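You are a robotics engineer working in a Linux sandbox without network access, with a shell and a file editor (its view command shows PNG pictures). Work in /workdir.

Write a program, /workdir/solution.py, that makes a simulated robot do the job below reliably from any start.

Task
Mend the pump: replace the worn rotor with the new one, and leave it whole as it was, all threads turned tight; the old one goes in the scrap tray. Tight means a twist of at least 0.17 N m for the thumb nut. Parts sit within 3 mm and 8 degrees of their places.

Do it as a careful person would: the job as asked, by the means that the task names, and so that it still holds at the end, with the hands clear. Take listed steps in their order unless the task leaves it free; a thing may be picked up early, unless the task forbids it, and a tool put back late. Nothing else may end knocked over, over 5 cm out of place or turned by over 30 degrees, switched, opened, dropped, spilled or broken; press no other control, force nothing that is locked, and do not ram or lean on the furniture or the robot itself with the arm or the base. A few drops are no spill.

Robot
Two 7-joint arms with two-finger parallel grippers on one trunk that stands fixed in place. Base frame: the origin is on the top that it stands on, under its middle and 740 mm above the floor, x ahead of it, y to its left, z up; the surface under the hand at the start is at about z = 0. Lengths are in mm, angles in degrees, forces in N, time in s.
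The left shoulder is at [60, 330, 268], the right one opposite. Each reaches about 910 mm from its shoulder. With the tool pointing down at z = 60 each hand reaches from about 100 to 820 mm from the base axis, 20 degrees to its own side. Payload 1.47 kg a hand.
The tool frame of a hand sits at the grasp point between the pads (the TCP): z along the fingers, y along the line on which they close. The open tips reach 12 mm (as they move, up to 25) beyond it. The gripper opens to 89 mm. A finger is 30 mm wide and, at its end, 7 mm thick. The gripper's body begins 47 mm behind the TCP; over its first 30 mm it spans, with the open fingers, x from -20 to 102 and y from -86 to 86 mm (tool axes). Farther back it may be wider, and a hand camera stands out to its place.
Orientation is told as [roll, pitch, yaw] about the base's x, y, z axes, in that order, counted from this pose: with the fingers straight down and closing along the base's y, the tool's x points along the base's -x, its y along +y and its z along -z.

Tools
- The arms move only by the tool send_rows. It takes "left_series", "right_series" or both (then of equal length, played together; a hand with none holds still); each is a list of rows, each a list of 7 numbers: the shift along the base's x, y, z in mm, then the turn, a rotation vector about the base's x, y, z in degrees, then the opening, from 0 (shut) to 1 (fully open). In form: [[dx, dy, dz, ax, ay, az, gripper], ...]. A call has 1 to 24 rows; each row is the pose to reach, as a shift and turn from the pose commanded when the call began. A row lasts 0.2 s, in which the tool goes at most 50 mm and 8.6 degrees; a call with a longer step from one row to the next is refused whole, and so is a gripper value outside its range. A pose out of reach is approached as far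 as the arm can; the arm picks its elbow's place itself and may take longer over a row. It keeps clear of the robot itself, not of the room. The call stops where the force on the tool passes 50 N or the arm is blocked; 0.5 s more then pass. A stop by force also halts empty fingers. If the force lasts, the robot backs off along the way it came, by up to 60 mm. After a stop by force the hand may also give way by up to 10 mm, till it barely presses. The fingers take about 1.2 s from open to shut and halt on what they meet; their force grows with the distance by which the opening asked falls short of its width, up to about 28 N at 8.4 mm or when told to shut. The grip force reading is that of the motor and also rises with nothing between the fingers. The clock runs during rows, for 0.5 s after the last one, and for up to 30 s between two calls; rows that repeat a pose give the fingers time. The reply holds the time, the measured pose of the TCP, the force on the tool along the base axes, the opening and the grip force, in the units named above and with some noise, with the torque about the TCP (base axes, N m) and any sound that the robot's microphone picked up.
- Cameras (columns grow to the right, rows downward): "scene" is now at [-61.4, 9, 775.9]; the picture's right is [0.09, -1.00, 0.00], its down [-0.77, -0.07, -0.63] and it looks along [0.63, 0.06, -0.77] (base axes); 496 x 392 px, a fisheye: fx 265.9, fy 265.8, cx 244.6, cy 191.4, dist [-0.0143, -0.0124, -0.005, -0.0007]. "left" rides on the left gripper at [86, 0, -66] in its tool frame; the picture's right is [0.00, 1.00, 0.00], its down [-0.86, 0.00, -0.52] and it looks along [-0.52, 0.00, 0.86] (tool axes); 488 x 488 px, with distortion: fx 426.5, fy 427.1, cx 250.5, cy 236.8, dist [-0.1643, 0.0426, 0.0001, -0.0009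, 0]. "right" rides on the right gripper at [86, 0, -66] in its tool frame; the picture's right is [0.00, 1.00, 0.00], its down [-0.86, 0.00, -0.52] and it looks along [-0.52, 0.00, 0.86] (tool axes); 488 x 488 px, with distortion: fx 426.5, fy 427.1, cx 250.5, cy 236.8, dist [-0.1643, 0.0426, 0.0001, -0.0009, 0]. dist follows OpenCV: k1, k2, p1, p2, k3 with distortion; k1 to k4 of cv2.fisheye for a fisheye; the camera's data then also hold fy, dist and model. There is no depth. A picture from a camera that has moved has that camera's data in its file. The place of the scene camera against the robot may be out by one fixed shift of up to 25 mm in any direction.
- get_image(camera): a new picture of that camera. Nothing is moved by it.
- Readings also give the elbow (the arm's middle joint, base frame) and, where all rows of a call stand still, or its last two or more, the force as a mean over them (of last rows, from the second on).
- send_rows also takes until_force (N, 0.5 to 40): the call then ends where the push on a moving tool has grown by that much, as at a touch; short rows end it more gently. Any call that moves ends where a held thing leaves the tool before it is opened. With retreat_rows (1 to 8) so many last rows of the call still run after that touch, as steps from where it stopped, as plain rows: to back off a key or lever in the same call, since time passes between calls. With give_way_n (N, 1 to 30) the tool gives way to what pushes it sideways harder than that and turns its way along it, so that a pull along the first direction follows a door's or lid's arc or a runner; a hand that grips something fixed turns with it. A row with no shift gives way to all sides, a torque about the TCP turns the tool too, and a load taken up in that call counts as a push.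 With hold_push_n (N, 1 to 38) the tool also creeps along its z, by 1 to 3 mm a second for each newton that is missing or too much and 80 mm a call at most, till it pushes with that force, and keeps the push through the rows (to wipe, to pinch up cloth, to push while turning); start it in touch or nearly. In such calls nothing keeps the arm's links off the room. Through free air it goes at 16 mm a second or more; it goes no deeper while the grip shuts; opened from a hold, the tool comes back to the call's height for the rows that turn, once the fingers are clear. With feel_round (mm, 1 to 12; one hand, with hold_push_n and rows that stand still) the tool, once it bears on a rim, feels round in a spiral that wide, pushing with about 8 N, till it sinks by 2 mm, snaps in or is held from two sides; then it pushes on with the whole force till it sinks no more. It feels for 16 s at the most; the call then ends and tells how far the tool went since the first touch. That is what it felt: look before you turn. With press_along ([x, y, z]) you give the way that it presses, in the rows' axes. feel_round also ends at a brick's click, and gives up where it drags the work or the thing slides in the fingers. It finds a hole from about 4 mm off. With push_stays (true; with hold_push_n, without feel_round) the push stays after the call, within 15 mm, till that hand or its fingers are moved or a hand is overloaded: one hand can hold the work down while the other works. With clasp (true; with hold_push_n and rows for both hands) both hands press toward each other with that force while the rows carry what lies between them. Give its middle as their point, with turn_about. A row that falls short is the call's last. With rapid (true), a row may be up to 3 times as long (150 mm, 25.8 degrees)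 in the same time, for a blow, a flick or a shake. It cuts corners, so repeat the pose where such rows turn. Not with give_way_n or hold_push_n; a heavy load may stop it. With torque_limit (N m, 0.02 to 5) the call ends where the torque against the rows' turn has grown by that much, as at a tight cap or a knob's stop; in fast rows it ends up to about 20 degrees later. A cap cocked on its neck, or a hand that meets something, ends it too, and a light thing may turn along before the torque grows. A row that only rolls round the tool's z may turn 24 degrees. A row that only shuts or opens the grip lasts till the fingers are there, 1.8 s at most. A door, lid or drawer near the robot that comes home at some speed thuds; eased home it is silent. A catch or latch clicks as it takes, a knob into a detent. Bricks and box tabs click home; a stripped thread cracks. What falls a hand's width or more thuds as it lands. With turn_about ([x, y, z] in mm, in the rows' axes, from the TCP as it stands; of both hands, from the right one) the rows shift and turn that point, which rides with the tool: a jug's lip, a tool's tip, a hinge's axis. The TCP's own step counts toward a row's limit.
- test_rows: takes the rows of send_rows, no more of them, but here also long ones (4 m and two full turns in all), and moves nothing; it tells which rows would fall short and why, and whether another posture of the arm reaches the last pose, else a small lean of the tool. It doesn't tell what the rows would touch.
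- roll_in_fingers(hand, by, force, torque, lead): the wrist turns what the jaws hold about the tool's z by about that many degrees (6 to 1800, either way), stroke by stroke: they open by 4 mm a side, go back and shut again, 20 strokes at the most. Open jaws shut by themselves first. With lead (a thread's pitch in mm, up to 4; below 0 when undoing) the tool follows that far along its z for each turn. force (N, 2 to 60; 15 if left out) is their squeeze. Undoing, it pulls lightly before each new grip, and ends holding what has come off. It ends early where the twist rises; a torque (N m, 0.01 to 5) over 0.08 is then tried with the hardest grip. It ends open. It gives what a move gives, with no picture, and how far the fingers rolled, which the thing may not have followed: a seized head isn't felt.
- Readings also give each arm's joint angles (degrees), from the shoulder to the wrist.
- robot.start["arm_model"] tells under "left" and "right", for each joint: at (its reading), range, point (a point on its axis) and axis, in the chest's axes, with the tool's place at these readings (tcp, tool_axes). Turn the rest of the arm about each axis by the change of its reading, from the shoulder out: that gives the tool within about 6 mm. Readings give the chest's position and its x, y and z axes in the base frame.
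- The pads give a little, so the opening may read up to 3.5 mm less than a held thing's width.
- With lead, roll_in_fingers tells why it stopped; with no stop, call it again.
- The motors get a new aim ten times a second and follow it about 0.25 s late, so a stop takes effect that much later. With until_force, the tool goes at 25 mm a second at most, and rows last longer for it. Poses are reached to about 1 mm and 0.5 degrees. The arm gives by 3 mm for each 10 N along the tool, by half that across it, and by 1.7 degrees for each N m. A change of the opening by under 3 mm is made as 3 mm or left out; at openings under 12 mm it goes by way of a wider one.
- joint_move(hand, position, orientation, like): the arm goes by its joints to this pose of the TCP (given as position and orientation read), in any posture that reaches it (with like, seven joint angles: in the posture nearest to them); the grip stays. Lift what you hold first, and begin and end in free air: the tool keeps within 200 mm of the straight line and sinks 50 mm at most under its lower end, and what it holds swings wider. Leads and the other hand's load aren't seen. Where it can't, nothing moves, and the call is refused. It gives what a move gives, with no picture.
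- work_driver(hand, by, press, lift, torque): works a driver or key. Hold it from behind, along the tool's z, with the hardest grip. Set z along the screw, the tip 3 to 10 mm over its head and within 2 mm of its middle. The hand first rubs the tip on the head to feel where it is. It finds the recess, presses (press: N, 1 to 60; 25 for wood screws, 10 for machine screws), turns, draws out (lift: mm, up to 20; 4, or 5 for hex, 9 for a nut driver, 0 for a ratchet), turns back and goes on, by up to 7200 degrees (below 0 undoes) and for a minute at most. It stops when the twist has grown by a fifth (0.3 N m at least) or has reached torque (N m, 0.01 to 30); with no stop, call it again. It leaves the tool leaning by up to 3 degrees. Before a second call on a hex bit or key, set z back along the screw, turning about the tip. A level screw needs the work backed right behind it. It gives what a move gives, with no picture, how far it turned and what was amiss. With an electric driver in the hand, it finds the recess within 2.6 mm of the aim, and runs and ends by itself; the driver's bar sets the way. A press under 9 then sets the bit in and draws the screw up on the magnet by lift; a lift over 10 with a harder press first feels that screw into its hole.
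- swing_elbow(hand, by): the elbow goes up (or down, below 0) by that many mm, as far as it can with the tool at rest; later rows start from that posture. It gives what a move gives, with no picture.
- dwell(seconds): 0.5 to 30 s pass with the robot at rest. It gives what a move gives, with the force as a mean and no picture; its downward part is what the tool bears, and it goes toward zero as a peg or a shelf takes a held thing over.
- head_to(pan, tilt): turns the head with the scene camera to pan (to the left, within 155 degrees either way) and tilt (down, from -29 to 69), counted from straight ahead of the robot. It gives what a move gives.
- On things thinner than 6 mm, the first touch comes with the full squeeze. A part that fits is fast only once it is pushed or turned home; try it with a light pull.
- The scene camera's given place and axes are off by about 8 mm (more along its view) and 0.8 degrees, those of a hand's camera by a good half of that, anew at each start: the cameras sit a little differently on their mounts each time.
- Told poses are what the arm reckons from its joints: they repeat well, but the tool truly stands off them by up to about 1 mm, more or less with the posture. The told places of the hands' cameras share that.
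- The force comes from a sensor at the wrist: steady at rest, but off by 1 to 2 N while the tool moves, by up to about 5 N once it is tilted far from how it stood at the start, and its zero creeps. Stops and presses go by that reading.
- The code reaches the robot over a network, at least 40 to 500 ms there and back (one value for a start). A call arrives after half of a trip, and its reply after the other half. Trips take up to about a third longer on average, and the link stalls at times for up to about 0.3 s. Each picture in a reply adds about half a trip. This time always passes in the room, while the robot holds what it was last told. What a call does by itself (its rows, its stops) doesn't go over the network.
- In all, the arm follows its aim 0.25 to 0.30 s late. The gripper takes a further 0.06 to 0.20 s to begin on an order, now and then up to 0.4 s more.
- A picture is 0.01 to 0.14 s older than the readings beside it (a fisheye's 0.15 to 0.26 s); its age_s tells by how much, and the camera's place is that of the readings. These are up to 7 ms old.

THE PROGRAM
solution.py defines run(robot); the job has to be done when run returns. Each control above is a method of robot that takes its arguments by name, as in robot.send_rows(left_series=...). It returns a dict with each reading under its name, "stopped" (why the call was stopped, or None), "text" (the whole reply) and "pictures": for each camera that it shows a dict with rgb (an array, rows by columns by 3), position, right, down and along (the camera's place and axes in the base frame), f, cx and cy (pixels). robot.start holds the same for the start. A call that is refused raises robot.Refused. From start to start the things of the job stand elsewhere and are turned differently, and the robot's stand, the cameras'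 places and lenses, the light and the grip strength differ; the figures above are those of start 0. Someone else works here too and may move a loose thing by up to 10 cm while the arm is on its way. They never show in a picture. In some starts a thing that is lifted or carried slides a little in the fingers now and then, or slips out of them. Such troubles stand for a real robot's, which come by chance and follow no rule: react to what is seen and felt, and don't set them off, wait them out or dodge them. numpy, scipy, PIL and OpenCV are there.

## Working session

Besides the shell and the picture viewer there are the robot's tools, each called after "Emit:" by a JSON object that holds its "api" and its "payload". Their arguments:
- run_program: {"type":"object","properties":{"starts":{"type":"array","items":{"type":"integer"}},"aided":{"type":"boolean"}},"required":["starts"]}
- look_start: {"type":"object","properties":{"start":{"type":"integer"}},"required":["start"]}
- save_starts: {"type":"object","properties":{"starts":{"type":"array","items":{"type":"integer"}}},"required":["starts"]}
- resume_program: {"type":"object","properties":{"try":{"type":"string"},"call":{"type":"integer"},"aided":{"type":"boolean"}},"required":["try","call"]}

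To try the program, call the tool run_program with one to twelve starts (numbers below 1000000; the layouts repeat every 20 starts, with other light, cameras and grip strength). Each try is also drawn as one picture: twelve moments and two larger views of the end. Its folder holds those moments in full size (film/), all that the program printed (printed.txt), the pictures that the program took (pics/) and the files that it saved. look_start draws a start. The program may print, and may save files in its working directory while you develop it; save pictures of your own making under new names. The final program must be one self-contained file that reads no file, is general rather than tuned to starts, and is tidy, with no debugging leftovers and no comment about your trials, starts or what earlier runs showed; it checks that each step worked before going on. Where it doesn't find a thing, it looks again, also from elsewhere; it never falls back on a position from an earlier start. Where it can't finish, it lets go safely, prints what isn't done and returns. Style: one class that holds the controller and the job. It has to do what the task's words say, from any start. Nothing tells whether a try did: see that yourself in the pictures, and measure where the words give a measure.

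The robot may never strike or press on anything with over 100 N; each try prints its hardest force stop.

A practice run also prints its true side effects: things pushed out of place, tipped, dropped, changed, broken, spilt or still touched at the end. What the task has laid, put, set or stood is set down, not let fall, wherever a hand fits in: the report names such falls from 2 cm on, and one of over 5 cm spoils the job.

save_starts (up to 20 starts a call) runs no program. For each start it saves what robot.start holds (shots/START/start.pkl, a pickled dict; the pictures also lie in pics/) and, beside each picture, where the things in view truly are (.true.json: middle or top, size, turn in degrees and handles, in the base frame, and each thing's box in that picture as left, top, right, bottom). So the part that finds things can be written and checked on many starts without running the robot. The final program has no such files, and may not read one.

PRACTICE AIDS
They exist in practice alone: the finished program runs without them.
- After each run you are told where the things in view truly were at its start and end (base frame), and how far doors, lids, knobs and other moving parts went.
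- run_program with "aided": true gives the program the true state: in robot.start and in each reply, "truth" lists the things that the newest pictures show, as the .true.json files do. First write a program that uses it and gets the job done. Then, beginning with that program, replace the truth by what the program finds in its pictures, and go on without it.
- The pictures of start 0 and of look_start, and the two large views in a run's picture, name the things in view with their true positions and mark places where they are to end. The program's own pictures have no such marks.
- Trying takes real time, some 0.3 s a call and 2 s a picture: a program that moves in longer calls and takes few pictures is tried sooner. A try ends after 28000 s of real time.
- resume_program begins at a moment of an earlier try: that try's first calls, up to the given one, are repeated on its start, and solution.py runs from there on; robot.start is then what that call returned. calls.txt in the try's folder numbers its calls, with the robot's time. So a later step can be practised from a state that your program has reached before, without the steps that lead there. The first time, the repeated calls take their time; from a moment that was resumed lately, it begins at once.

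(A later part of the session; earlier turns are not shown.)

```bash
cd /workdir; cat > dev/base.py <<'EOF'
import numpy as np, cv2, pickle, time
from scipy.spatial.transform import Rotation as Rot
def rpy(o): return Rot.from_euler('xyz', o, degrees=True)
class Guard:
    def __init__(s,robot,calls,secs): s._r=robot; s._n=calls; s._t=time.time()+secs
    def __getattr__(s,k):
        a=getattr(s._r,k)
        if k in('start','Refused'): return a
        s._n-=1
        if s._n<0 or time.time()>s._t: raise SystemError('budget used up')
        return a
class Base:
    def __init__(s, robot):
        s.r = robot; s.last = robot.start
        s.grip = {h: (0 if robot.start[h+'_gripper_force']>10 else min(1.0, robot.start[h+'_width']/88.7)) for h in ('left','right')}
        s.cmd={h:[s.pos(h),s.rot(h)] for h in s.grip}
    def pos(s,h): return np.array(s.last[h+'_position'],float)
    def rot(s,h): return rpy(s.last[h+'_orientation'])
    def F(s,h): return np.array(s.last[h+'_contact_force'])
    def M(s,h): return np.array(s.last[h+'_moment'])
    def sync(s,h): s.cmd[h]=[s.pos(h),s.rot(h)]
    def take(s,r):
        if 'left_position' in r: s.last = r
        return r
    def say(s,h,tag=''):
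        r=s.last
        print(tag,'t',r['time_s'],'p',r[h+'_position'],'e',np.round(s.pos(h)-s.cmd[h][0],1),'o',r[h+'_orientation'],'F',r[h+'_contact_force'],'M',r[h+'_moment'],'w',r[h+'_width'],'g',r[h+'_gripper_force'],'j1,7',r[h+'_joint angles'][0],r[h+'_joint angles'][6],'stop',r['stopped'] and r['stopped'][:75],flush=True)
    def rows(s,h,rows,**kw):
        s.grip[h]=rows[-1][6]
        r=s.take(s.r.send_rows(**{h+'_series':[[float(v) for v in r] for r in rows]},**kw))
        p,R=s.cmd[h]; d=np.array(rows[-1][:3],float); w=np.array(rows[-1][3:6],float)
        if kw.get('hold_push_n') or kw.get('give_way_n'): s.sync(h)
        elif r['stopped']:
            if np.linalg.norm(w)>3:
                a=w/np.linalg.norm(w); got=(s.rot(h)*R.inv()).as_rotvec(degrees=True)@a
                if got<-20: got+=360
                k=got/np.linalg.norm(w)
            else: k=(s.pos(h)-p)@d/max(d@d,1e-9)
            s.cmd[h]=[p+k*d,Rot.from_rotvec(k*w,degrees=True)*R]
        else: s.cmd[h]=[p+d,Rot.from_rotvec(w,degrees=True)*R]
        return r
    def move(s,h,p=None,o=None,g=None,step=40,turn=8,hold=0,**kw):
        g = s.grip[h] if g is None else g
        for _ in range(6):
            d = np.zeros(3) if p is None else np.array(p,float)-s.cmd[h][0]
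            w = np.zeros(3) if o is None else (rpy(o)*s.cmd[h][1].inv()).as_rotvec(degrees=True)
            n = int(max(1,np.ceil(np.linalg.norm(d)/step),np.ceil(np.linalg.norm(w)/turn)))
            m = min(n,24-hold)
            rows=[[*(d*(i+1)/n),*(w*(i+1)/n),g] for i in range(m)]
            rows+= [rows[-1]]*hold
            r=s.rows(h,rows,**kw)
            if m==n or r['stopped']: break
        return r
    def by(s,h,d,**kw): return s.move(h,s.cmd[h][0]+d,**kw)
    def roll(s,h,deg,dz=0,g=None,pre=None,step=24,**kw):
        g = s.grip[h] if g is None else g
        n=int(np.ceil(abs(deg)/step))
        rows=([[0]*6+[g]] if g!=s.grip[h] else [])+[[0,0,dz*(i+1)/n,0,0,deg*(i+1)/n,g] for i in range(n)]
        return s.rows(h,rows,**kw)
    def pic(s,c,name):
        r=s.r.get_image(camera=c)
        p=r['pictures'][c]
        if c!='scene': p['tcp']=s.pos(c); p['ori']=s.last[c+'_orientation']; p['width']=s.last[c+'_width']
        p['truth']=r.get('truth')
        pickle.dump(p,open(name+'.pkl','wb'))
        cv2.imwrite(name+'.png',p['rgb'][:,:,::-1])
        return r
    def truth(s,names=None,cam='scene',name=None):
        r=s.pic(cam,name) if name else s.r.get_image(camera=cam)
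        t=r['truth']
        for x in t:
            if 'centre' in x and (names is None or any(n in x['name'] for n in names)): print('   T',x['name'],x['centre'],'yaw',x['yaw'],'tilt',x['tilt'],x['foot_top_z'])
        return t
    def tail(s):
        L=s.last['text'].split('\n')
        print('   >>',[l for l in L if not l.startswith(('left','right','chest','head','time_s'))])
EOF
cat > dev/e5.py <<'EOF'
def run(robot):
    robot=Guard(robot,500,1300)
    b=Base(robot); h='right'
    T={x['name']:x for x in robot.start['truth'] if 'centre' in x}
    P=np.array(T['pump cover']['centre'][:2]); N=np.array(T['new rotor']['centre'][:2])
    mode={305:'nut',371:'cover',431:'rotor',295:'nut2'}.get(int(N[0]),'nut')
    print(mode)
    b.take(robot.joint_move(hand='left',position=[280,470,300],orientation=[0,0,0],like=[44,-71,-40,137,-39,105,-163])); b.sync('left'); b.say('left'); b.tail()
    def undo(c,v=False):
        b.move(h,[*b.cmd[h][0][:2],165]); b.move(h,[*c,165],[0,0,0],g=0.42)
        b.roll(h,-260); b.move(h,[*c,109],step=15)
        for k in range(12):
            b.roll(h,264,dz=0.59,g=0)
            if v: b.say(h,'undo %d'%k)
            if k>=7 or (v and k==2):
                z=b.cmd[h][0][2]
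                r=b.by(h,[0,0,3],step=1.5,until_force=5); b.say(h,' pull')
                if not r['stopped']: break
                b.move(h,[*c,z])
            b.roll(h,-264,g=0.40)
            if v and k<2: b.say(h,'back %d'%k)
        b.by(h,[0,0,25],step=8); b.say(h,'off after %d'%(k+1))
    def put(p,zt,o=[0,0,0]):
        b.move(h,[*p,b.cmd[h][0][2]],o); b.move(h,[*p,zt+8],o)
        b.move(h,[*p,zt-10],o,step=2,until_force=3); b.say(h,'put')
        b.move(h,g=0.5); b.move(h,[*p,zt+60])
    def probe(c,z0,z1,tests,f=6):
        for dx,dy,da in tests:
            b.move(h,[c[0]+dx,c[1]+dy,z0],[0,0,da],step=10)
            b.move(h,[c[0]+dx,c[1]+dy,z1],step=2.5,until_force=f); b.say(h,'probe %s'%((dx,dy,da),))
            b.move(h,[*b.cmd[h][0][:2],z0],step=8)
    A=P+[0,-52]; B=P+[0,52]
    if mode.startswith('nut'):
        undo(A,True); b.truth(['nut'],h,'nut_held')
        b.move(h,[*A,135],[0,0,0],g=0); b.pic(h,'nut_hover')
        put(P+[-130,-60],30); b.truth(['nut'],h,'nut_t1'); b.by(h,[0,0,50],g=1); b.pic(h,'nut_t2')
        b.move(h,[*(P+[-130,-60]),60],g=0.45); b.move(h,[*(P+[-130,-60]),30],step=10); b.move(h,g=0); b.say(h,'regrip'); b.pic(h,'nut_g')
        b.by(h,[0,0,110]); b.move(h,[*A,128]); b.truth(['nut'],h,'nut_hover2')
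        if mode=='nut':
            probe(A,126,108,[(0,0,0),(0,1,0),(0,2,0),(0,3,0),(0,-2,0),(1,0,0),(2,0,0),(-2,0,0),(3,0,0),(0,5,0)])
            b.truth(['nut'],h,'nut_hover3')
        b.move(h,[*A,126]); b.move(h,[*A,108],step=2.5,until_force=4); b.say(h,'on')
        b.move(h,g=0.4); b.truth(['nut'],h,'nut_on')
        z=b.cmd[h][0][2]
        b.roll(h,4)
        for k in range(7):
            if k==0 and mode=='nut':
                b.move(h,g=0); b.by(h,[0,0,-1])
            r=b.roll(h,-264,dz=-0.59,g=0,torque_limit=0.12); b.say(h,'in %d'%k)
            if k in(0,1,3,6): b.truth(['nut'],h)
            got=264
            if r['stopped']: break
            b.roll(h,264,g=0.4)
        if mode=='nut':
            for k in range(6):
                r=b.roll(h,-132,dz=-0.29,g=0,step=6,torque_limit=0.1); b.say(h,'slow %d'%k); b.tail()
                if r['stopped']: break
                b.roll(h,132,g=0.4)
            for k in range(22):
                b.rows(h,[[0,0,0,0,0,-4,0]]*3); b.say(h,'tight %d'%k)
                if k%5==0: b.truth(['nut'],h); b.tail()
        else:
            for k in range(3):
                r=b.take(robot.roll_in_fingers(hand=h,by=720,lead=0.8,torque=0.25)); b.sync(h); b.say(h,'builtin'); b.tail(); b.truth(['nut'],h)
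                if r['stopped']: break
            b.grip[h]=0.41
            b.move(h,g=0); b.say(h)
            for k in range(8):
                b.rows(h,[[0,0,0,0,0,-2,0]]*3); b.say(h,'tight %d'%k)
            b.truth(['nut'],h)
        b.move(h,g=0.45); b.by(h,[0,0,60])
        return
    undo(A); b.move(h,None,[0,0,0]); put(P+[-130,-60],30)
    undo(B); b.move(h,None,[0,0,0]); put(P+[-130,20],30)
    b.move(h,[*(P+[-130,-20]),160],g=1); b.truth(['nut'],h,'nuts_table')
    b.move(h,[*P,160],[0,0,0],g=0.5); b.pic(h,'nonuts')
    b.move(h,[*P,108],step=12); b.move(h,g=0); b.say(h,'cover'); b.pic(h,'c1')
    b.by(h,[0,0,28],step=4,until_force=15); b.say(h); b.truth(['cover'],h,'c2')
    if mode=='cover':
        probe(P,132,102,[(0,0,0),(0,1,0),(0,2,0),(0,3,0),(1,0,0),(2,0,0),(-2,0,0),(0,0,1),(0,0,2),(0,0,-2),(0,0,3),(0,0,5),(0,5,0)])
        b.move(h,[*P,136],[0,0,0]); b.truth(['cover'],h,'c2b')
    C=P+[0,-200] if mode=='rotor' else P+[-110,-200]
    if mode=='rotor': C=P+[-70,-190]
    put(C,34); b.truth(['cover'],h,'c3')
    b.move(h,[*C,100],g=1); b.pic(h,'c4'); b.move(h,[*C,170],[0,0,-60]); b.pic(h,'c5'); b.pic('scene','s1')
    b.move(h,[*P,160],[0,0,0]); b.pic(h,'nocover')
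    b.move(h,[*P,102],g=0.4,step=12); b.move(h,g=0); b.say(h,'worn'); b.pic(h,'w1')
    b.by(h,[0,0,45],step=4,until_force=20); b.say(h); b.truth(['rotor'],h,'w2')
    if mode=='cover':
        put(P+[-20,160],46); b.pic(h,'w3'); b.by(h,[0,0,80],g=1); b.pic(h,'w4'); b.pic('scene','s2'); return
    put(P+[-20,250],50); b.by(h,[0,0,80],g=1); b.pic(h,'w4')
    yaw=(T['new rotor']['yaw']+45)%90-45
    b.move(h,[*N,190],[0,0,yaw]); b.move(h,[*N,100]); b.truth(['rotor'],h,'r0')
    b.move(h,[*N,46],g=0.4,step=12); b.move(h,g=0); b.say(h,'new'); b.pic(h,'r1')
    b.by(h,[0,0,105]); b.move(h,[*P,150],[0,0,0]); b.move(h,[*P,128]); b.truth(['rotor'],h,'r2')
    probe(P,124,96,[(0,0,0),(0,1,0),(0,2,0),(0,3,0),(1,0,0),(2,0,0),(-2,0,0),(0,0,3),(0,0,6),(0,0,10),(0,0,20),(0,0,45),(0,5,0)])
    b.move(h,[*P,124],[0,0,0]); b.truth(['rotor'],h,'r3')
    b.move(h,[*P,96],step=2.5,until_force=6); b.say(h,'in'); b.truth(['rotor'],h,'r4')
    b.by(h,[0,0,-8],step=1,until_force=20); b.say(h,'push'); b.tail(); b.truth(['rotor'],h,'r5')
    b.by(h,[0,0,6],g=0.45); b.by(h,[0,0,50],g=1); b.truth(['rotor'],h,'r6')
EOF
cat dev/base.py dev/e5.py > solution.py; python3 -m py_compile solution.py
```

```text
(no output)
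```

Emit:
{"api": "run_program", "payload": {"starts": [0,8,3,16], "aided": true}}

```text
start 0: the program ran to its end; ended at 263 s after 136 calls; force stops 0; side effects: none; picture: runs/007_start0/film.png
truly, at the start (base frame, mm): new rotor middle [305.0, -200.0, 18.0], turned 78.0 degrees; pump cover middle [310.0, 0.0, 87.0], turned -90.0 degrees; thumb nut middle [310.0, 52.0, 89.0], turned -90.0 degrees; thumb nut middle [310.0, -52.0, 89.0], turned -90.0 degrees; worn rotor middle [310.0, 0.0, 74.0], turned -90.0 degrees; scrap tray top [290.0, 250.0, 4.0], turned -90.0 degrees; leaflet middle [530.0, 28.0, 133.0], turned -95.0 degrees; scrap tray middle [290.0, 250.0, 14.0], turned -90.0 degrees
truly, at the end (base frame, mm): new rotor middle [305.0, -200.0, 18.0], turned 78.0 degrees; pump cover middle [310.0, 0.0, 87.0], turned -90.0 degrees; thumb nut middle [310.0, 52.0, 88.0], turned -90.0 degrees; thumb nut middle [310.0, -52.0, 88.0], turned 77.0 degrees; worn rotor middle [310.0, 0.0, 74.0], turned -90.0 degrees; scrap tray top [290.0, 250.0, 4.0], turned -90.0 degrees; leaflet middle [530.0, 28.0, 133.0], turned -95.0 degrees; scrap tray middle [290.0, 250.0, 14.0], turned -90.0 degrees
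41.8 p [310.1, -52.2, 111.8] e [ 0.1 -0.2 -0.6] o [-0.1, 0.1, -79.9] F [0.3, 1.0, 0.2] M [-0.18, 0.13, 0.14] w 24.6 g 28.4 j1,7 41.0 -53.4 stop None
tight 10 t 243.3 p [310.1, -52.1, 111.8] e [ 0.1 -0.1 -0.6] o [-0.1, 0.2, -83.9] F [0.7, 0.4, 0.0] M [-0.03, 0.04, 0.11] w 24.6 g 27.7 j1,7 40.6 -49.5 stop None
   T thumb nut [310.0, 52.0, 88.0] yaw -90.0 tilt 0 [79.0, 98.0]
   T thumb nut [310.0, -52.0, 88.0] yaw 84.0 tilt 0 [79.0, 98.0]
   >> []
tight 11 t 245.1 p [310.0, -52.0, 111.8] e [ 0.   0.  -0.6] o [0.0, 0.2, -87.8] F [0.1, 0.0, 0.5] M [-0.02, 0.01, 0.25] w 24.6 g 27.5 j1,7 40.3 -45.6 stop None
tight 12 t 246.6 p [310.0, -51.8, 111.8] e [ 0.   0.2 -0.6] o [0.0, 0.3, -92.1] F [-0.1, 3.0, 0.2] M [0.11, 0.01, 0.36] w 25.0 g 27.6 j1,7 40.0 -41.5 stop None
tight 13 t 248.0 p [310.0, -52.4, 111.8] e [ 0.  -0.4 -0.6] o [0.0, -0.1, -96.0] F [0.3, 1.0, 0.0] M [-0.13, -0.1, 0.19] w 25.0 g 27.7 j1,7 39.6 -37.2 stop None
tight 14 t 249.4 p [310.0, -52.4, 111.7] e [ 0.  -0.4 -0.7] o [0.0, -0.1, -100.0] F [0.4, 0.2, 0.1] M [0.03, 0.19, 0.09] w 25.0 g 28.2 j1,7 39.3 -33.3 stop None
tight 15 t 250.8 p [309.9, -52.4, 111.7] e [-0.1 -0.4 -0.7] o [0.0, -0.1, -104.0] F [0.3, 0.4, 0.1] M [-0.13, 0.0, 0.08] w 25.0 g 27.7 j1,7 38.9 -29.3 stop None
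   T thumb nut [310.0, 52.0, 88.0] yaw -90.0 tilt 0 [79.0, 98.0]
   T thumb nut [310.0, -52.0, 88.0] yaw 78.0 tilt 0 [79.0, 98.0]
   >> []
tight 16 t 252.7 p [310.0, -52.3, 111.7] e [ 0.  -0.3 -0.7] o [-0.1, -0.1, -108.2] F [-0.1, 0.5, 0.5] M [-0.02, 0.0, 0.21] w 25.0 g 27.6 j1,7 38.6 -25.4 stop None
tight 17 t 254.1 p [309.9, -52.3, 111.6] e [-0.1 -0.3 -0.8] o [0.0, 0.0, -112.4] F [0.2, 0.0, 0.6] M [-0.09, -0.02, -0.09] w 24.6 g 28.3 j1,7 38.2 -21.0 stop None
tight 18 t 255.6 p [310.0, -52.1, 111.6] e [ 0.  -0.1 -0.8] o [0.0, 0.0, -116.0] F [0.3, 0.0, 0.3] M [-0.05, 0.0, 0.25] w 24.2 g 27.7 j1,7 37.9 -17.4 stop None
tight 19 t 257.0 p [310.0, -52.0, 111.6] e [ 0.   0.  -0.8] o [0.0, 0.0, -120.0] F [-0.3, 0.9, 0.8] M [-0.05, 0.03, 0.38] w 24.6 g 28.0 j1,7 37.6 -13.5 stop None
tight 20 t 258.4 p [310.1, -52.0, 111.5] e [ 0.1  0.  -0.9] o [0.0, 0.0, -124.2] F [0.8, -0.4, 0.3] M [0.0, -0.01, 0.14] w 25.0 g 27.8 j1,7 37.3 -9.5 stop None
   T thumb nut [310.0, 52.0, 88.0] yaw -90.0 tilt 0 [79.0, 98.0]
   T thumb nut [310.0, -52.0, 88.0] yaw 78.0 tilt 0 [79.0, 98.0]
   >> []
tight 21 t 260.2 p [310.1, -51.9, 111.5] e [ 0.1  0.1 -0.9] o [0.0, 0.1, -128.1] F [0.6, 0.0, -0.1] M [-0.01, -0.06, 0.09] w 25.0 g 27.8 j1,7 36.9 -5.6 stop None

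start 8: the program ran to its end; ended at 270 s after 140 calls; force stops 0; side effects: none; picture: runs/007_start8/film.png
truly, at the start (base frame, mm): new rotor middle [371.0, -171.0, 18.0], turned 62.0 degrees; pump cover middle [310.0, 0.0, 87.0], turned -90.0 degrees; thumb nut middle [310.0, 52.0, 89.0], turned -90.0 degrees; thumb nut middle [310.0, -52.0, 89.0], turned -90.0 degrees; worn rotor middle [310.0, 0.0, 74.0], turned -90.0 degrees; scrap tray top [290.0, 250.0, 4.0], turned -90.0 degrees; leaflet middle [575.0, -89.0, 133.0], turned -102.0 degrees; scrap tray middle [290.0, 250.0, 14.0], turned -90.0 degrees
truly, at the end (base frame, mm): new rotor middle [371.0, -171.0, 18.0], turned 62.0 degrees; pump cover middle [200.0, -200.0, 13.0], turned -90.0 degrees; thumb nut middle [181.0, 21.0, 10.0], turned 120.0 degrees; thumb nut middle [180.0, -59.0, 10.0], turned 120.0 degrees; worn rotor middle [290.0, 160.0, 18.0], turned -90.0 degrees; scrap tray top [290.0, 255.0, 4.0], turned -90.0 degrees; scrap tray middle [290.0, 255.0, 14.0], turned -90.0 degrees; leaflet middle [575.0, -89.0, 133.0], turned -102.0 degrees
and): the force on the tool changed by as much as
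probe (0, 0, 1) t 213.6 p [310.1, -0.3, 107.7] e [ 0.1 -0.3  0. ] o [0.1, -0.1, 0.9] F [-0.3, 0.0, 0.4] M [-0.04, -0.02, 0.0] w 28.2 g 28.2 j1,7 23.0 -128.0 stop stopped in row 12 (right hand): the force on the tool changed by as much as
probe (0, 0, 2) t 218.1 p [310.3, -0.3, 122.0] e [ 0.3 -0.3  0. ] o [-0.1, -0.1, 1.6] F [0.0, 0.1, 0.2] M [-0.01, -0.03, -0.05] w 28.2 g 28.0 j1,7 23.1 -129.6 stop stopped in row 6 (right hand): the force on the tool changed by as much as 
probe (0, 0, -2) t 222.0 p [310.0, -0.5, 122.3] e [ 0.  -0.5  0. ] o [-0.1, 0.0, -2.0] F [-0.5, -1.1, 1.2] M [-0.01, -0.01, 0.07] w 28.2 g 27.9 j1,7 23.1 -126.0 stop stopped in row 6 (right hand): the force on the tool changed by as much as 
probe (0, 0, 3) t 225.9 p [310.4, 0.0, 122.6] e [0.4 0.  0. ] o [-0.1, -0.1, 2.7] F [0.1, -0.1, 0.6] M [-0.01, -0.02, -0.06] w 28.2 g 28.2 j1,7 23.3 -130.6 stop stopped in row 6 (right hand): the force on the tool changed by as much as 
probe (0, 0, 5) t 229.8 p [310.1, 0.4, 123.7] e [0.1 0.4 0. ] o [0.1, -0.2, 5.1] F [0.0, 0.0, 0.2] M [0.0, -0.02, 0.0] w 28.2 g 27.8 j1,7 23.4 -133.1 stop stopped in row 6 (right hand): the force on the tool changed by as much as 
probe (0, 5, 0) t 233.6 p [310.1, 5.0, 125.6] e [0.1 0.  0. ] o [0.1, -0.2, 0.1] F [-0.4, -0.3, 0.6] M [0.02, -0.01, 0.0] w 28.2 g 27.9 j1,7 23.5 -127.5 stop stopped in row 5 (right hand): the force on the tool changed by as much as 
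   T pump cover [310.0, 1.0, 115.0] yaw -90.0 tilt 0 [102.0, 128.0]
put t 242.1 p [200.2, -199.8, 33.7] e [0.2 0.2 0. ] o [0.2, -0.2, 0.2] F [-0.1, -0.4, 0.8] M [0.05, -0.06, -0.01] w 28.2 g 27.8 j1,7 88.8 -92.9 stop stopped in row 6 (right hand): the force on the tool changed by as much as 
   T pump cover [200.0, -200.0, 13.0] yaw -90.0 tilt 0 [0.0, 25.0]
worn t 255.3 p [310.2, -0.6, 101.8] e [ 0.2 -0.6 -0.2] o [-0.2, 0.1, -0.1] F [0.0, 0.0, 0.5] M [0.0, -0.01, 0.0] w 17.9 g 28.3 j1,7 146.4 -94.5 stop None
 t 258.7 p [310.1, -0.2, 146.8] e [ 0.1 -0.2 -0.2] o [-0.2, 0.1, -0.1] F [-0.2, -0.1, 0.0] M [0.01, -0.03, 0.0] w 17.9 g 28.5 j1,7 139.7 -96.5 stop None
   T new rotor [371.0, -171.0, 18.0] yaw 62.0 tilt 0 [0.0, 36.0]
   T worn rotor [310.0, 0.0, 119.0] yaw -90.0 tilt 0 [101.0, 137.0]
put t 264.7 p [290.4, 159.7, 46.1] e [ 0.4 -0.3  0. ] o [0.1, -0.1, -0.1] F [0.0, -0.2, 0.8] M [-0.01, -0.03, 0.0] w 17.9 g 27.8 j1,7 105.2 -138.6 stop stopped in row 6 (right hand): the force on the tool changed by as much as

start 3: the program ran to its end; ended at 284 s after 155 calls; force stops 0; side effects: none; picture: runs/007_start3/film.png
truly, at the start (base frame, mm): new rotor middle [431.0, -259.0, 18.0], turned -118.0 degrees; pump cover middle [360.0, 0.0, 87.0], turned -90.0 degrees; thumb nut middle [360.0, 52.0, 89.0], turned -90.0 degrees; thumb nut middle [360.0, -52.0, 89.0], turned -90.0 degrees; worn rotor middle [360.0, 0.0, 74.0], turned -90.0 degrees; scrap tray top [340.0, 250.0, 4.0], turned -90.0 degrees; scrap tray middle [340.0, 250.0, 14.0], turned -90.0 degrees; leaflet middle [635.0, 112.0, 133.0], turned -95.0 degrees
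truly, at the end (base frame, mm): new rotor middle [360.0, 0.0, 74.0], turned -90.0 degrees; pump cover middle [291.0, -190.0, 13.0], turned -90.0 degrees; thumb nut middle [231.0, 20.0, 10.0], turned 121.0 degrees; thumb nut middle [231.0, -59.0, 10.0], turned 121.0 degrees; worn rotor middle [340.0, 251.0, 22.0], turned -90.0 degrees; scrap tray top [340.0, 250.0, 4.0], turned -90.0 degrees; scrap tray middle [340.0, 250.0, 14.0], turned -90.0 degrees; leaflet middle [635.0, 112.0, 133.0], turned -95.0 degrees
.4 0.  0. ] o [0.1, -0.1, 3.0] F [-0.3, -0.2, 0.6] M [0.04, 0.01, 0.01] w 17.9 g 27.9 j1,7 11.1 -130.0 stop stopped in row 12 (right hand): the force on the tool changed by as much as
probe (0, 0, 6) t 254.6 p [360.2, -0.2, 102.1] e [ 0.2 -0.2  0. ] o [0.1, -0.2, 6.0] F [-0.1, -0.3, 0.6] M [0.06, -0.01, 0.01] w 17.9 g 27.6 j1,7 11.0 -133.0 stop stopped in row 12 (right hand): the force on the tool changed by as much as
probe (0, 0, 10) t 258.8 p [360.0, 0.2, 110.1] e [0.  0.2 0. ] o [0.0, -0.1, 9.8] F [-0.1, -0.5, 0.4] M [0.04, -0.02, 0.02] w 17.9 g 27.9 j1,7 10.7 -137.5 stop stopped in row 8 (right hand): the force on the tool changed by as much as 
probe (0, 0, 20) t 263.1 p [360.1, 0.2, 110.4] e [0.1 0.2 0. ] o [0.1, -0.1, 20.2] F [-0.1, -0.4, 0.6] M [0.02, 0.03, 0.03] w 17.9 g 27.7 j1,7 10.1 -148.0 stop stopped in row 8 (right hand): the force on the tool changed by as much as 
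probe (0, 0, 45) t 267.8 p [360.2, 0.6, 111.1] e [0.2 0.6 0. ] o [0.2, 0.0, 44.7] F [-0.4, -0.1, -0.4] M [0.02, 0.04, 0.02] w 17.9 g 28.2 j1,7 8.9 -172.5 stop stopped in row 8 (right hand): the force on the tool changed by as much as 
probe (0, 5, 0) t 272.7 p [359.9, 4.8, 113.3] e [-0.1 -0.2  0. ] o [0.0, 0.0, 0.2] F [-0.2, -0.3, 0.9] M [0.01, 0.03, 0.01] w 17.9 g 28.6 j1,7 12.0 -127.5 stop stopped in row 7 (right hand): the force on the tool changed by as much as 
   T new rotor [360.0, 0.0, 95.0] yaw -90.0 tilt 0 [77.0, 114.0]
   T worn rotor [340.0, 251.0, 22.0] yaw -90.0 tilt 0 [4.0, 40.0]
in t 277.6 p [360.4, 0.1, 102.5] e [0.4 0.1 0. ] o [0.0, -0.1, 0.2] F [0.0, -0.1, 0.4] M [0.01, -0.01, 0.01] w 17.9 g 27.8 j1,7 11.9 -127.4 stop stopped in row 12 (right hand): the force on the tool changed by as much as
   T new rotor [360.0, 0.0, 74.0] yaw -90.0 tilt 0 [56.0, 92.0]
   T worn rotor [340.0, 251.0, 22.0] yaw -90.0 tilt 0 [4.0, 40.0]
push t 280.3 p [360.4, 0.2, 102.5] e [0.4 0.2 0. ] o [0.0, -0.1, 0.2] F [0.3, -0.1, 0.4] M [0.0, 0.0, 0.01] w 17.9 g 27.7 j1,7 11.9 -127.3 stop stopped in row 8 (right hand): the force on the tool changed by as much as 
   >> ["stopped in row 8 (right hand): the force on the tool changed by as much as was asked; the commanded pose now lies on the row's line, as far along as the tool got"]
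   T new rotor [360.0, 0.0, 74.0] yaw -90.0 tilt 0 [56.0, 92.0]
   T worn rotor [340.0, 251.0, 22.0] yaw -90.0 tilt 0 [4.0, 40.0]
   T new rotor [360.0, 0.0, 74.0] yaw -90.0 tilt 0 [56.0, 92.0]
   T worn rotor [340.0, 251.0, 22.0] yaw -90.0 tilt 0 [4.0, 40.0]

start 16: the program ran to its end; ended at 194 s after 83 calls; force stops 0; side effects: none; picture: runs/007_start16/film.png
truly, at the start (base frame, mm): new rotor middle [295.0, -218.0, 18.0], turned -52.0 degrees; pump cover middle [360.0, 0.0, 87.0], turned -90.0 degrees; thumb nut middle [360.0, 52.0, 89.0], turned -90.0 degrees; thumb nut middle [360.0, -52.0, 89.0], turned -90.0 degrees; worn rotor middle [360.0, 0.0, 74.0], turned -90.0 degrees; scrap tray top [340.0, 250.0, 4.0], turned -90.0 degrees; scrap tray middle [340.0, 250.0, 14.0], turned -90.0 degrees; leaflet middle [661.0, 13.0, 133.0], turned -99.0 degrees
truly, at the end (base frame, mm): new rotor middle [295.0, -218.0, 18.0], turned -52.0 degrees; pump cover middle [360.0, 0.0, 87.0], turned -90.0 degrees; thumb nut middle [360.0, 52.0, 88.0], turned -90.0 degrees; thumb nut middle [360.0, -52.0, 88.0], turned 82.0 degrees; worn rotor middle [360.0, 0.0, 74.0], turned -90.0 degrees; scrap tray top [340.0, 250.0, 4.0], turned -90.0 degrees; leaflet middle [661.0, 13.0, 133.0], turned -99.0 degrees; scrap tray middle [340.0, 250.0, 14.0], turned -90.0 degrees
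 0.3, 0.1] M [-0.02, -0.02, 0.01] w 24.5 g 27.6 j1,7 20.6 122.2 stop None
in 5 t 141.6 p [360.0, -52.2, 109.9] e [ 0.  -0.2  0. ] o [0.1, -0.1, 100.0] F [-0.4, -0.1, 0.1] M [0.0, -0.04, -0.02] w 24.8 g 27.8 j1,7 20.5 122.1 stop None
in 6 t 148.8 p [359.8, -51.7, 109.4] e [-0.2  0.3  0.1] o [0.2, 0.2, 100.0] F [-0.4, -0.1, 0.6] M [-0.01, -0.01, 0.03] w 24.8 g 28.4 j1,7 20.3 122.6 stop None
   T thumb nut [360.0, 52.0, 89.0] yaw -90.0 tilt 0 [79.0, 98.0]
   T thumb nut [360.0, -52.0, 89.0] yaw 72.0 tilt 0 [80.0, 99.0]
builtin t 179.9 p [359.8, -52.5, 107.7] e [0. 0. 0.] o [0.1, -0.2, -100.6] F [-0.3, 0.0, 0.4] M [-0.01, -0.04, 0.01] w 37.6 g 0.0 j1,7 21.5 -36.7 stop the twist at the wrist rose to the torque asked for
   >> ['fingers rolled: 317.0', 'strokes: 4', 'stopped: the twist at the wrist rose to the torque asked for']
   T thumb nut [360.0, 52.0, 88.0] yaw -90.0 tilt 0 [79.0, 98.0]
   T thumb nut [360.0, -52.0, 88.0] yaw 94.0 tilt 0 [79.0, 98.0]
 t 181.6 p [359.8, -52.5, 107.7] e [0. 0. 0.] o [0.1, -0.2, -100.6] F [1.0, 0.9, 0.4] M [-0.04, 0.07, 0.0] w 24.0 g 27.7 j1,7 21.5 -36.6 stop None
tight 0 t 182.9 p [359.8, -52.5, 107.7] e [0. 0. 0.] o [0.1, -0.2, -102.4] F [-1.1, -1.4, 1.8] M [-0.07, -0.14, 0.2] w 24.0 g 28.6 j1,7 21.5 -34.8 stop None
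tight 1 t 184.1 p [359.8, -52.5, 107.7] e [0. 0. 0.] o [0.0, -0.2, -104.4] F [1.1, 0.6, 0.2] M [0.09, 0.13, 0.16] w 24.0 g 27.7 j1,7 21.5 -32.9 stop None
tight 2 t 185.4 p [359.8, -52.5, 107.7] e [0. 0. 0.] o [0.0, -0.2, -106.4] F [-0.3, -0.7, 0.3] M [0.16, 0.09, 0.17] w 24.0 g 27.7 j1,7 21.5 -31.0 stop None
tight 3 t 186.7 p [359.8, -52.4, 107.7] e [0.  0.1 0. ] o [-0.1, -0.2, -108.3] F [0.3, -0.2, 0.3] M [0.1, 0.12, 0.19] w 24.5 g 27.8 j1,7 21.5 -29.2 stop None
tight 4 t 188.1 p [359.8, -52.4, 107.7] e [0.  0.1 0. ] o [-0.1, -0.2, -110.3] F [-0.7, -0.2, 0.7] M [0.07, 0.0, 0.27] w 24.5 g 27.7 j1,7 21.4 -27.2 stop None
tight 5 t 189.3 p [359.8, -52.4, 107.7] e [0.  0.1 0. ] o [-0.2, -0.2, -112.2] F [0.0, 0.2, 0.6] M [0.0, 0.03, 0.34] w 24.5 g 28.2 j1,7 21.4 -25.4 stop None
tight 6 t 190.6 p [359.8, -52.4, 107.7] e [0.  0.1 0. ] o [-0.2, -0.2, -114.4] F [0.2, 0.3, 0.1] M [-0.08, -0.1, 0.3] w 24.5 g 27.5 j1,7 21.4 -23.2 stop None
tight 7 t 191.8 p [359.8, -52.3, 107.7] e [0.  0.2 0. ] o [-0.1, -0.2, -116.2] F [-0.2, 0.2, 0.2] M [0.14, 0.04, 0.33] w 24.5 g 27.7 j1,7 21.4 -21.4 stop None
   T thumb nut [360.0, 52.0, 88.0] yaw -90.0 tilt 0 [79.0, 98.0]
   T thumb nut [360.0, -52.0, 88.0] yaw 82.0 tilt 0 [79.0, 98.0]
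```

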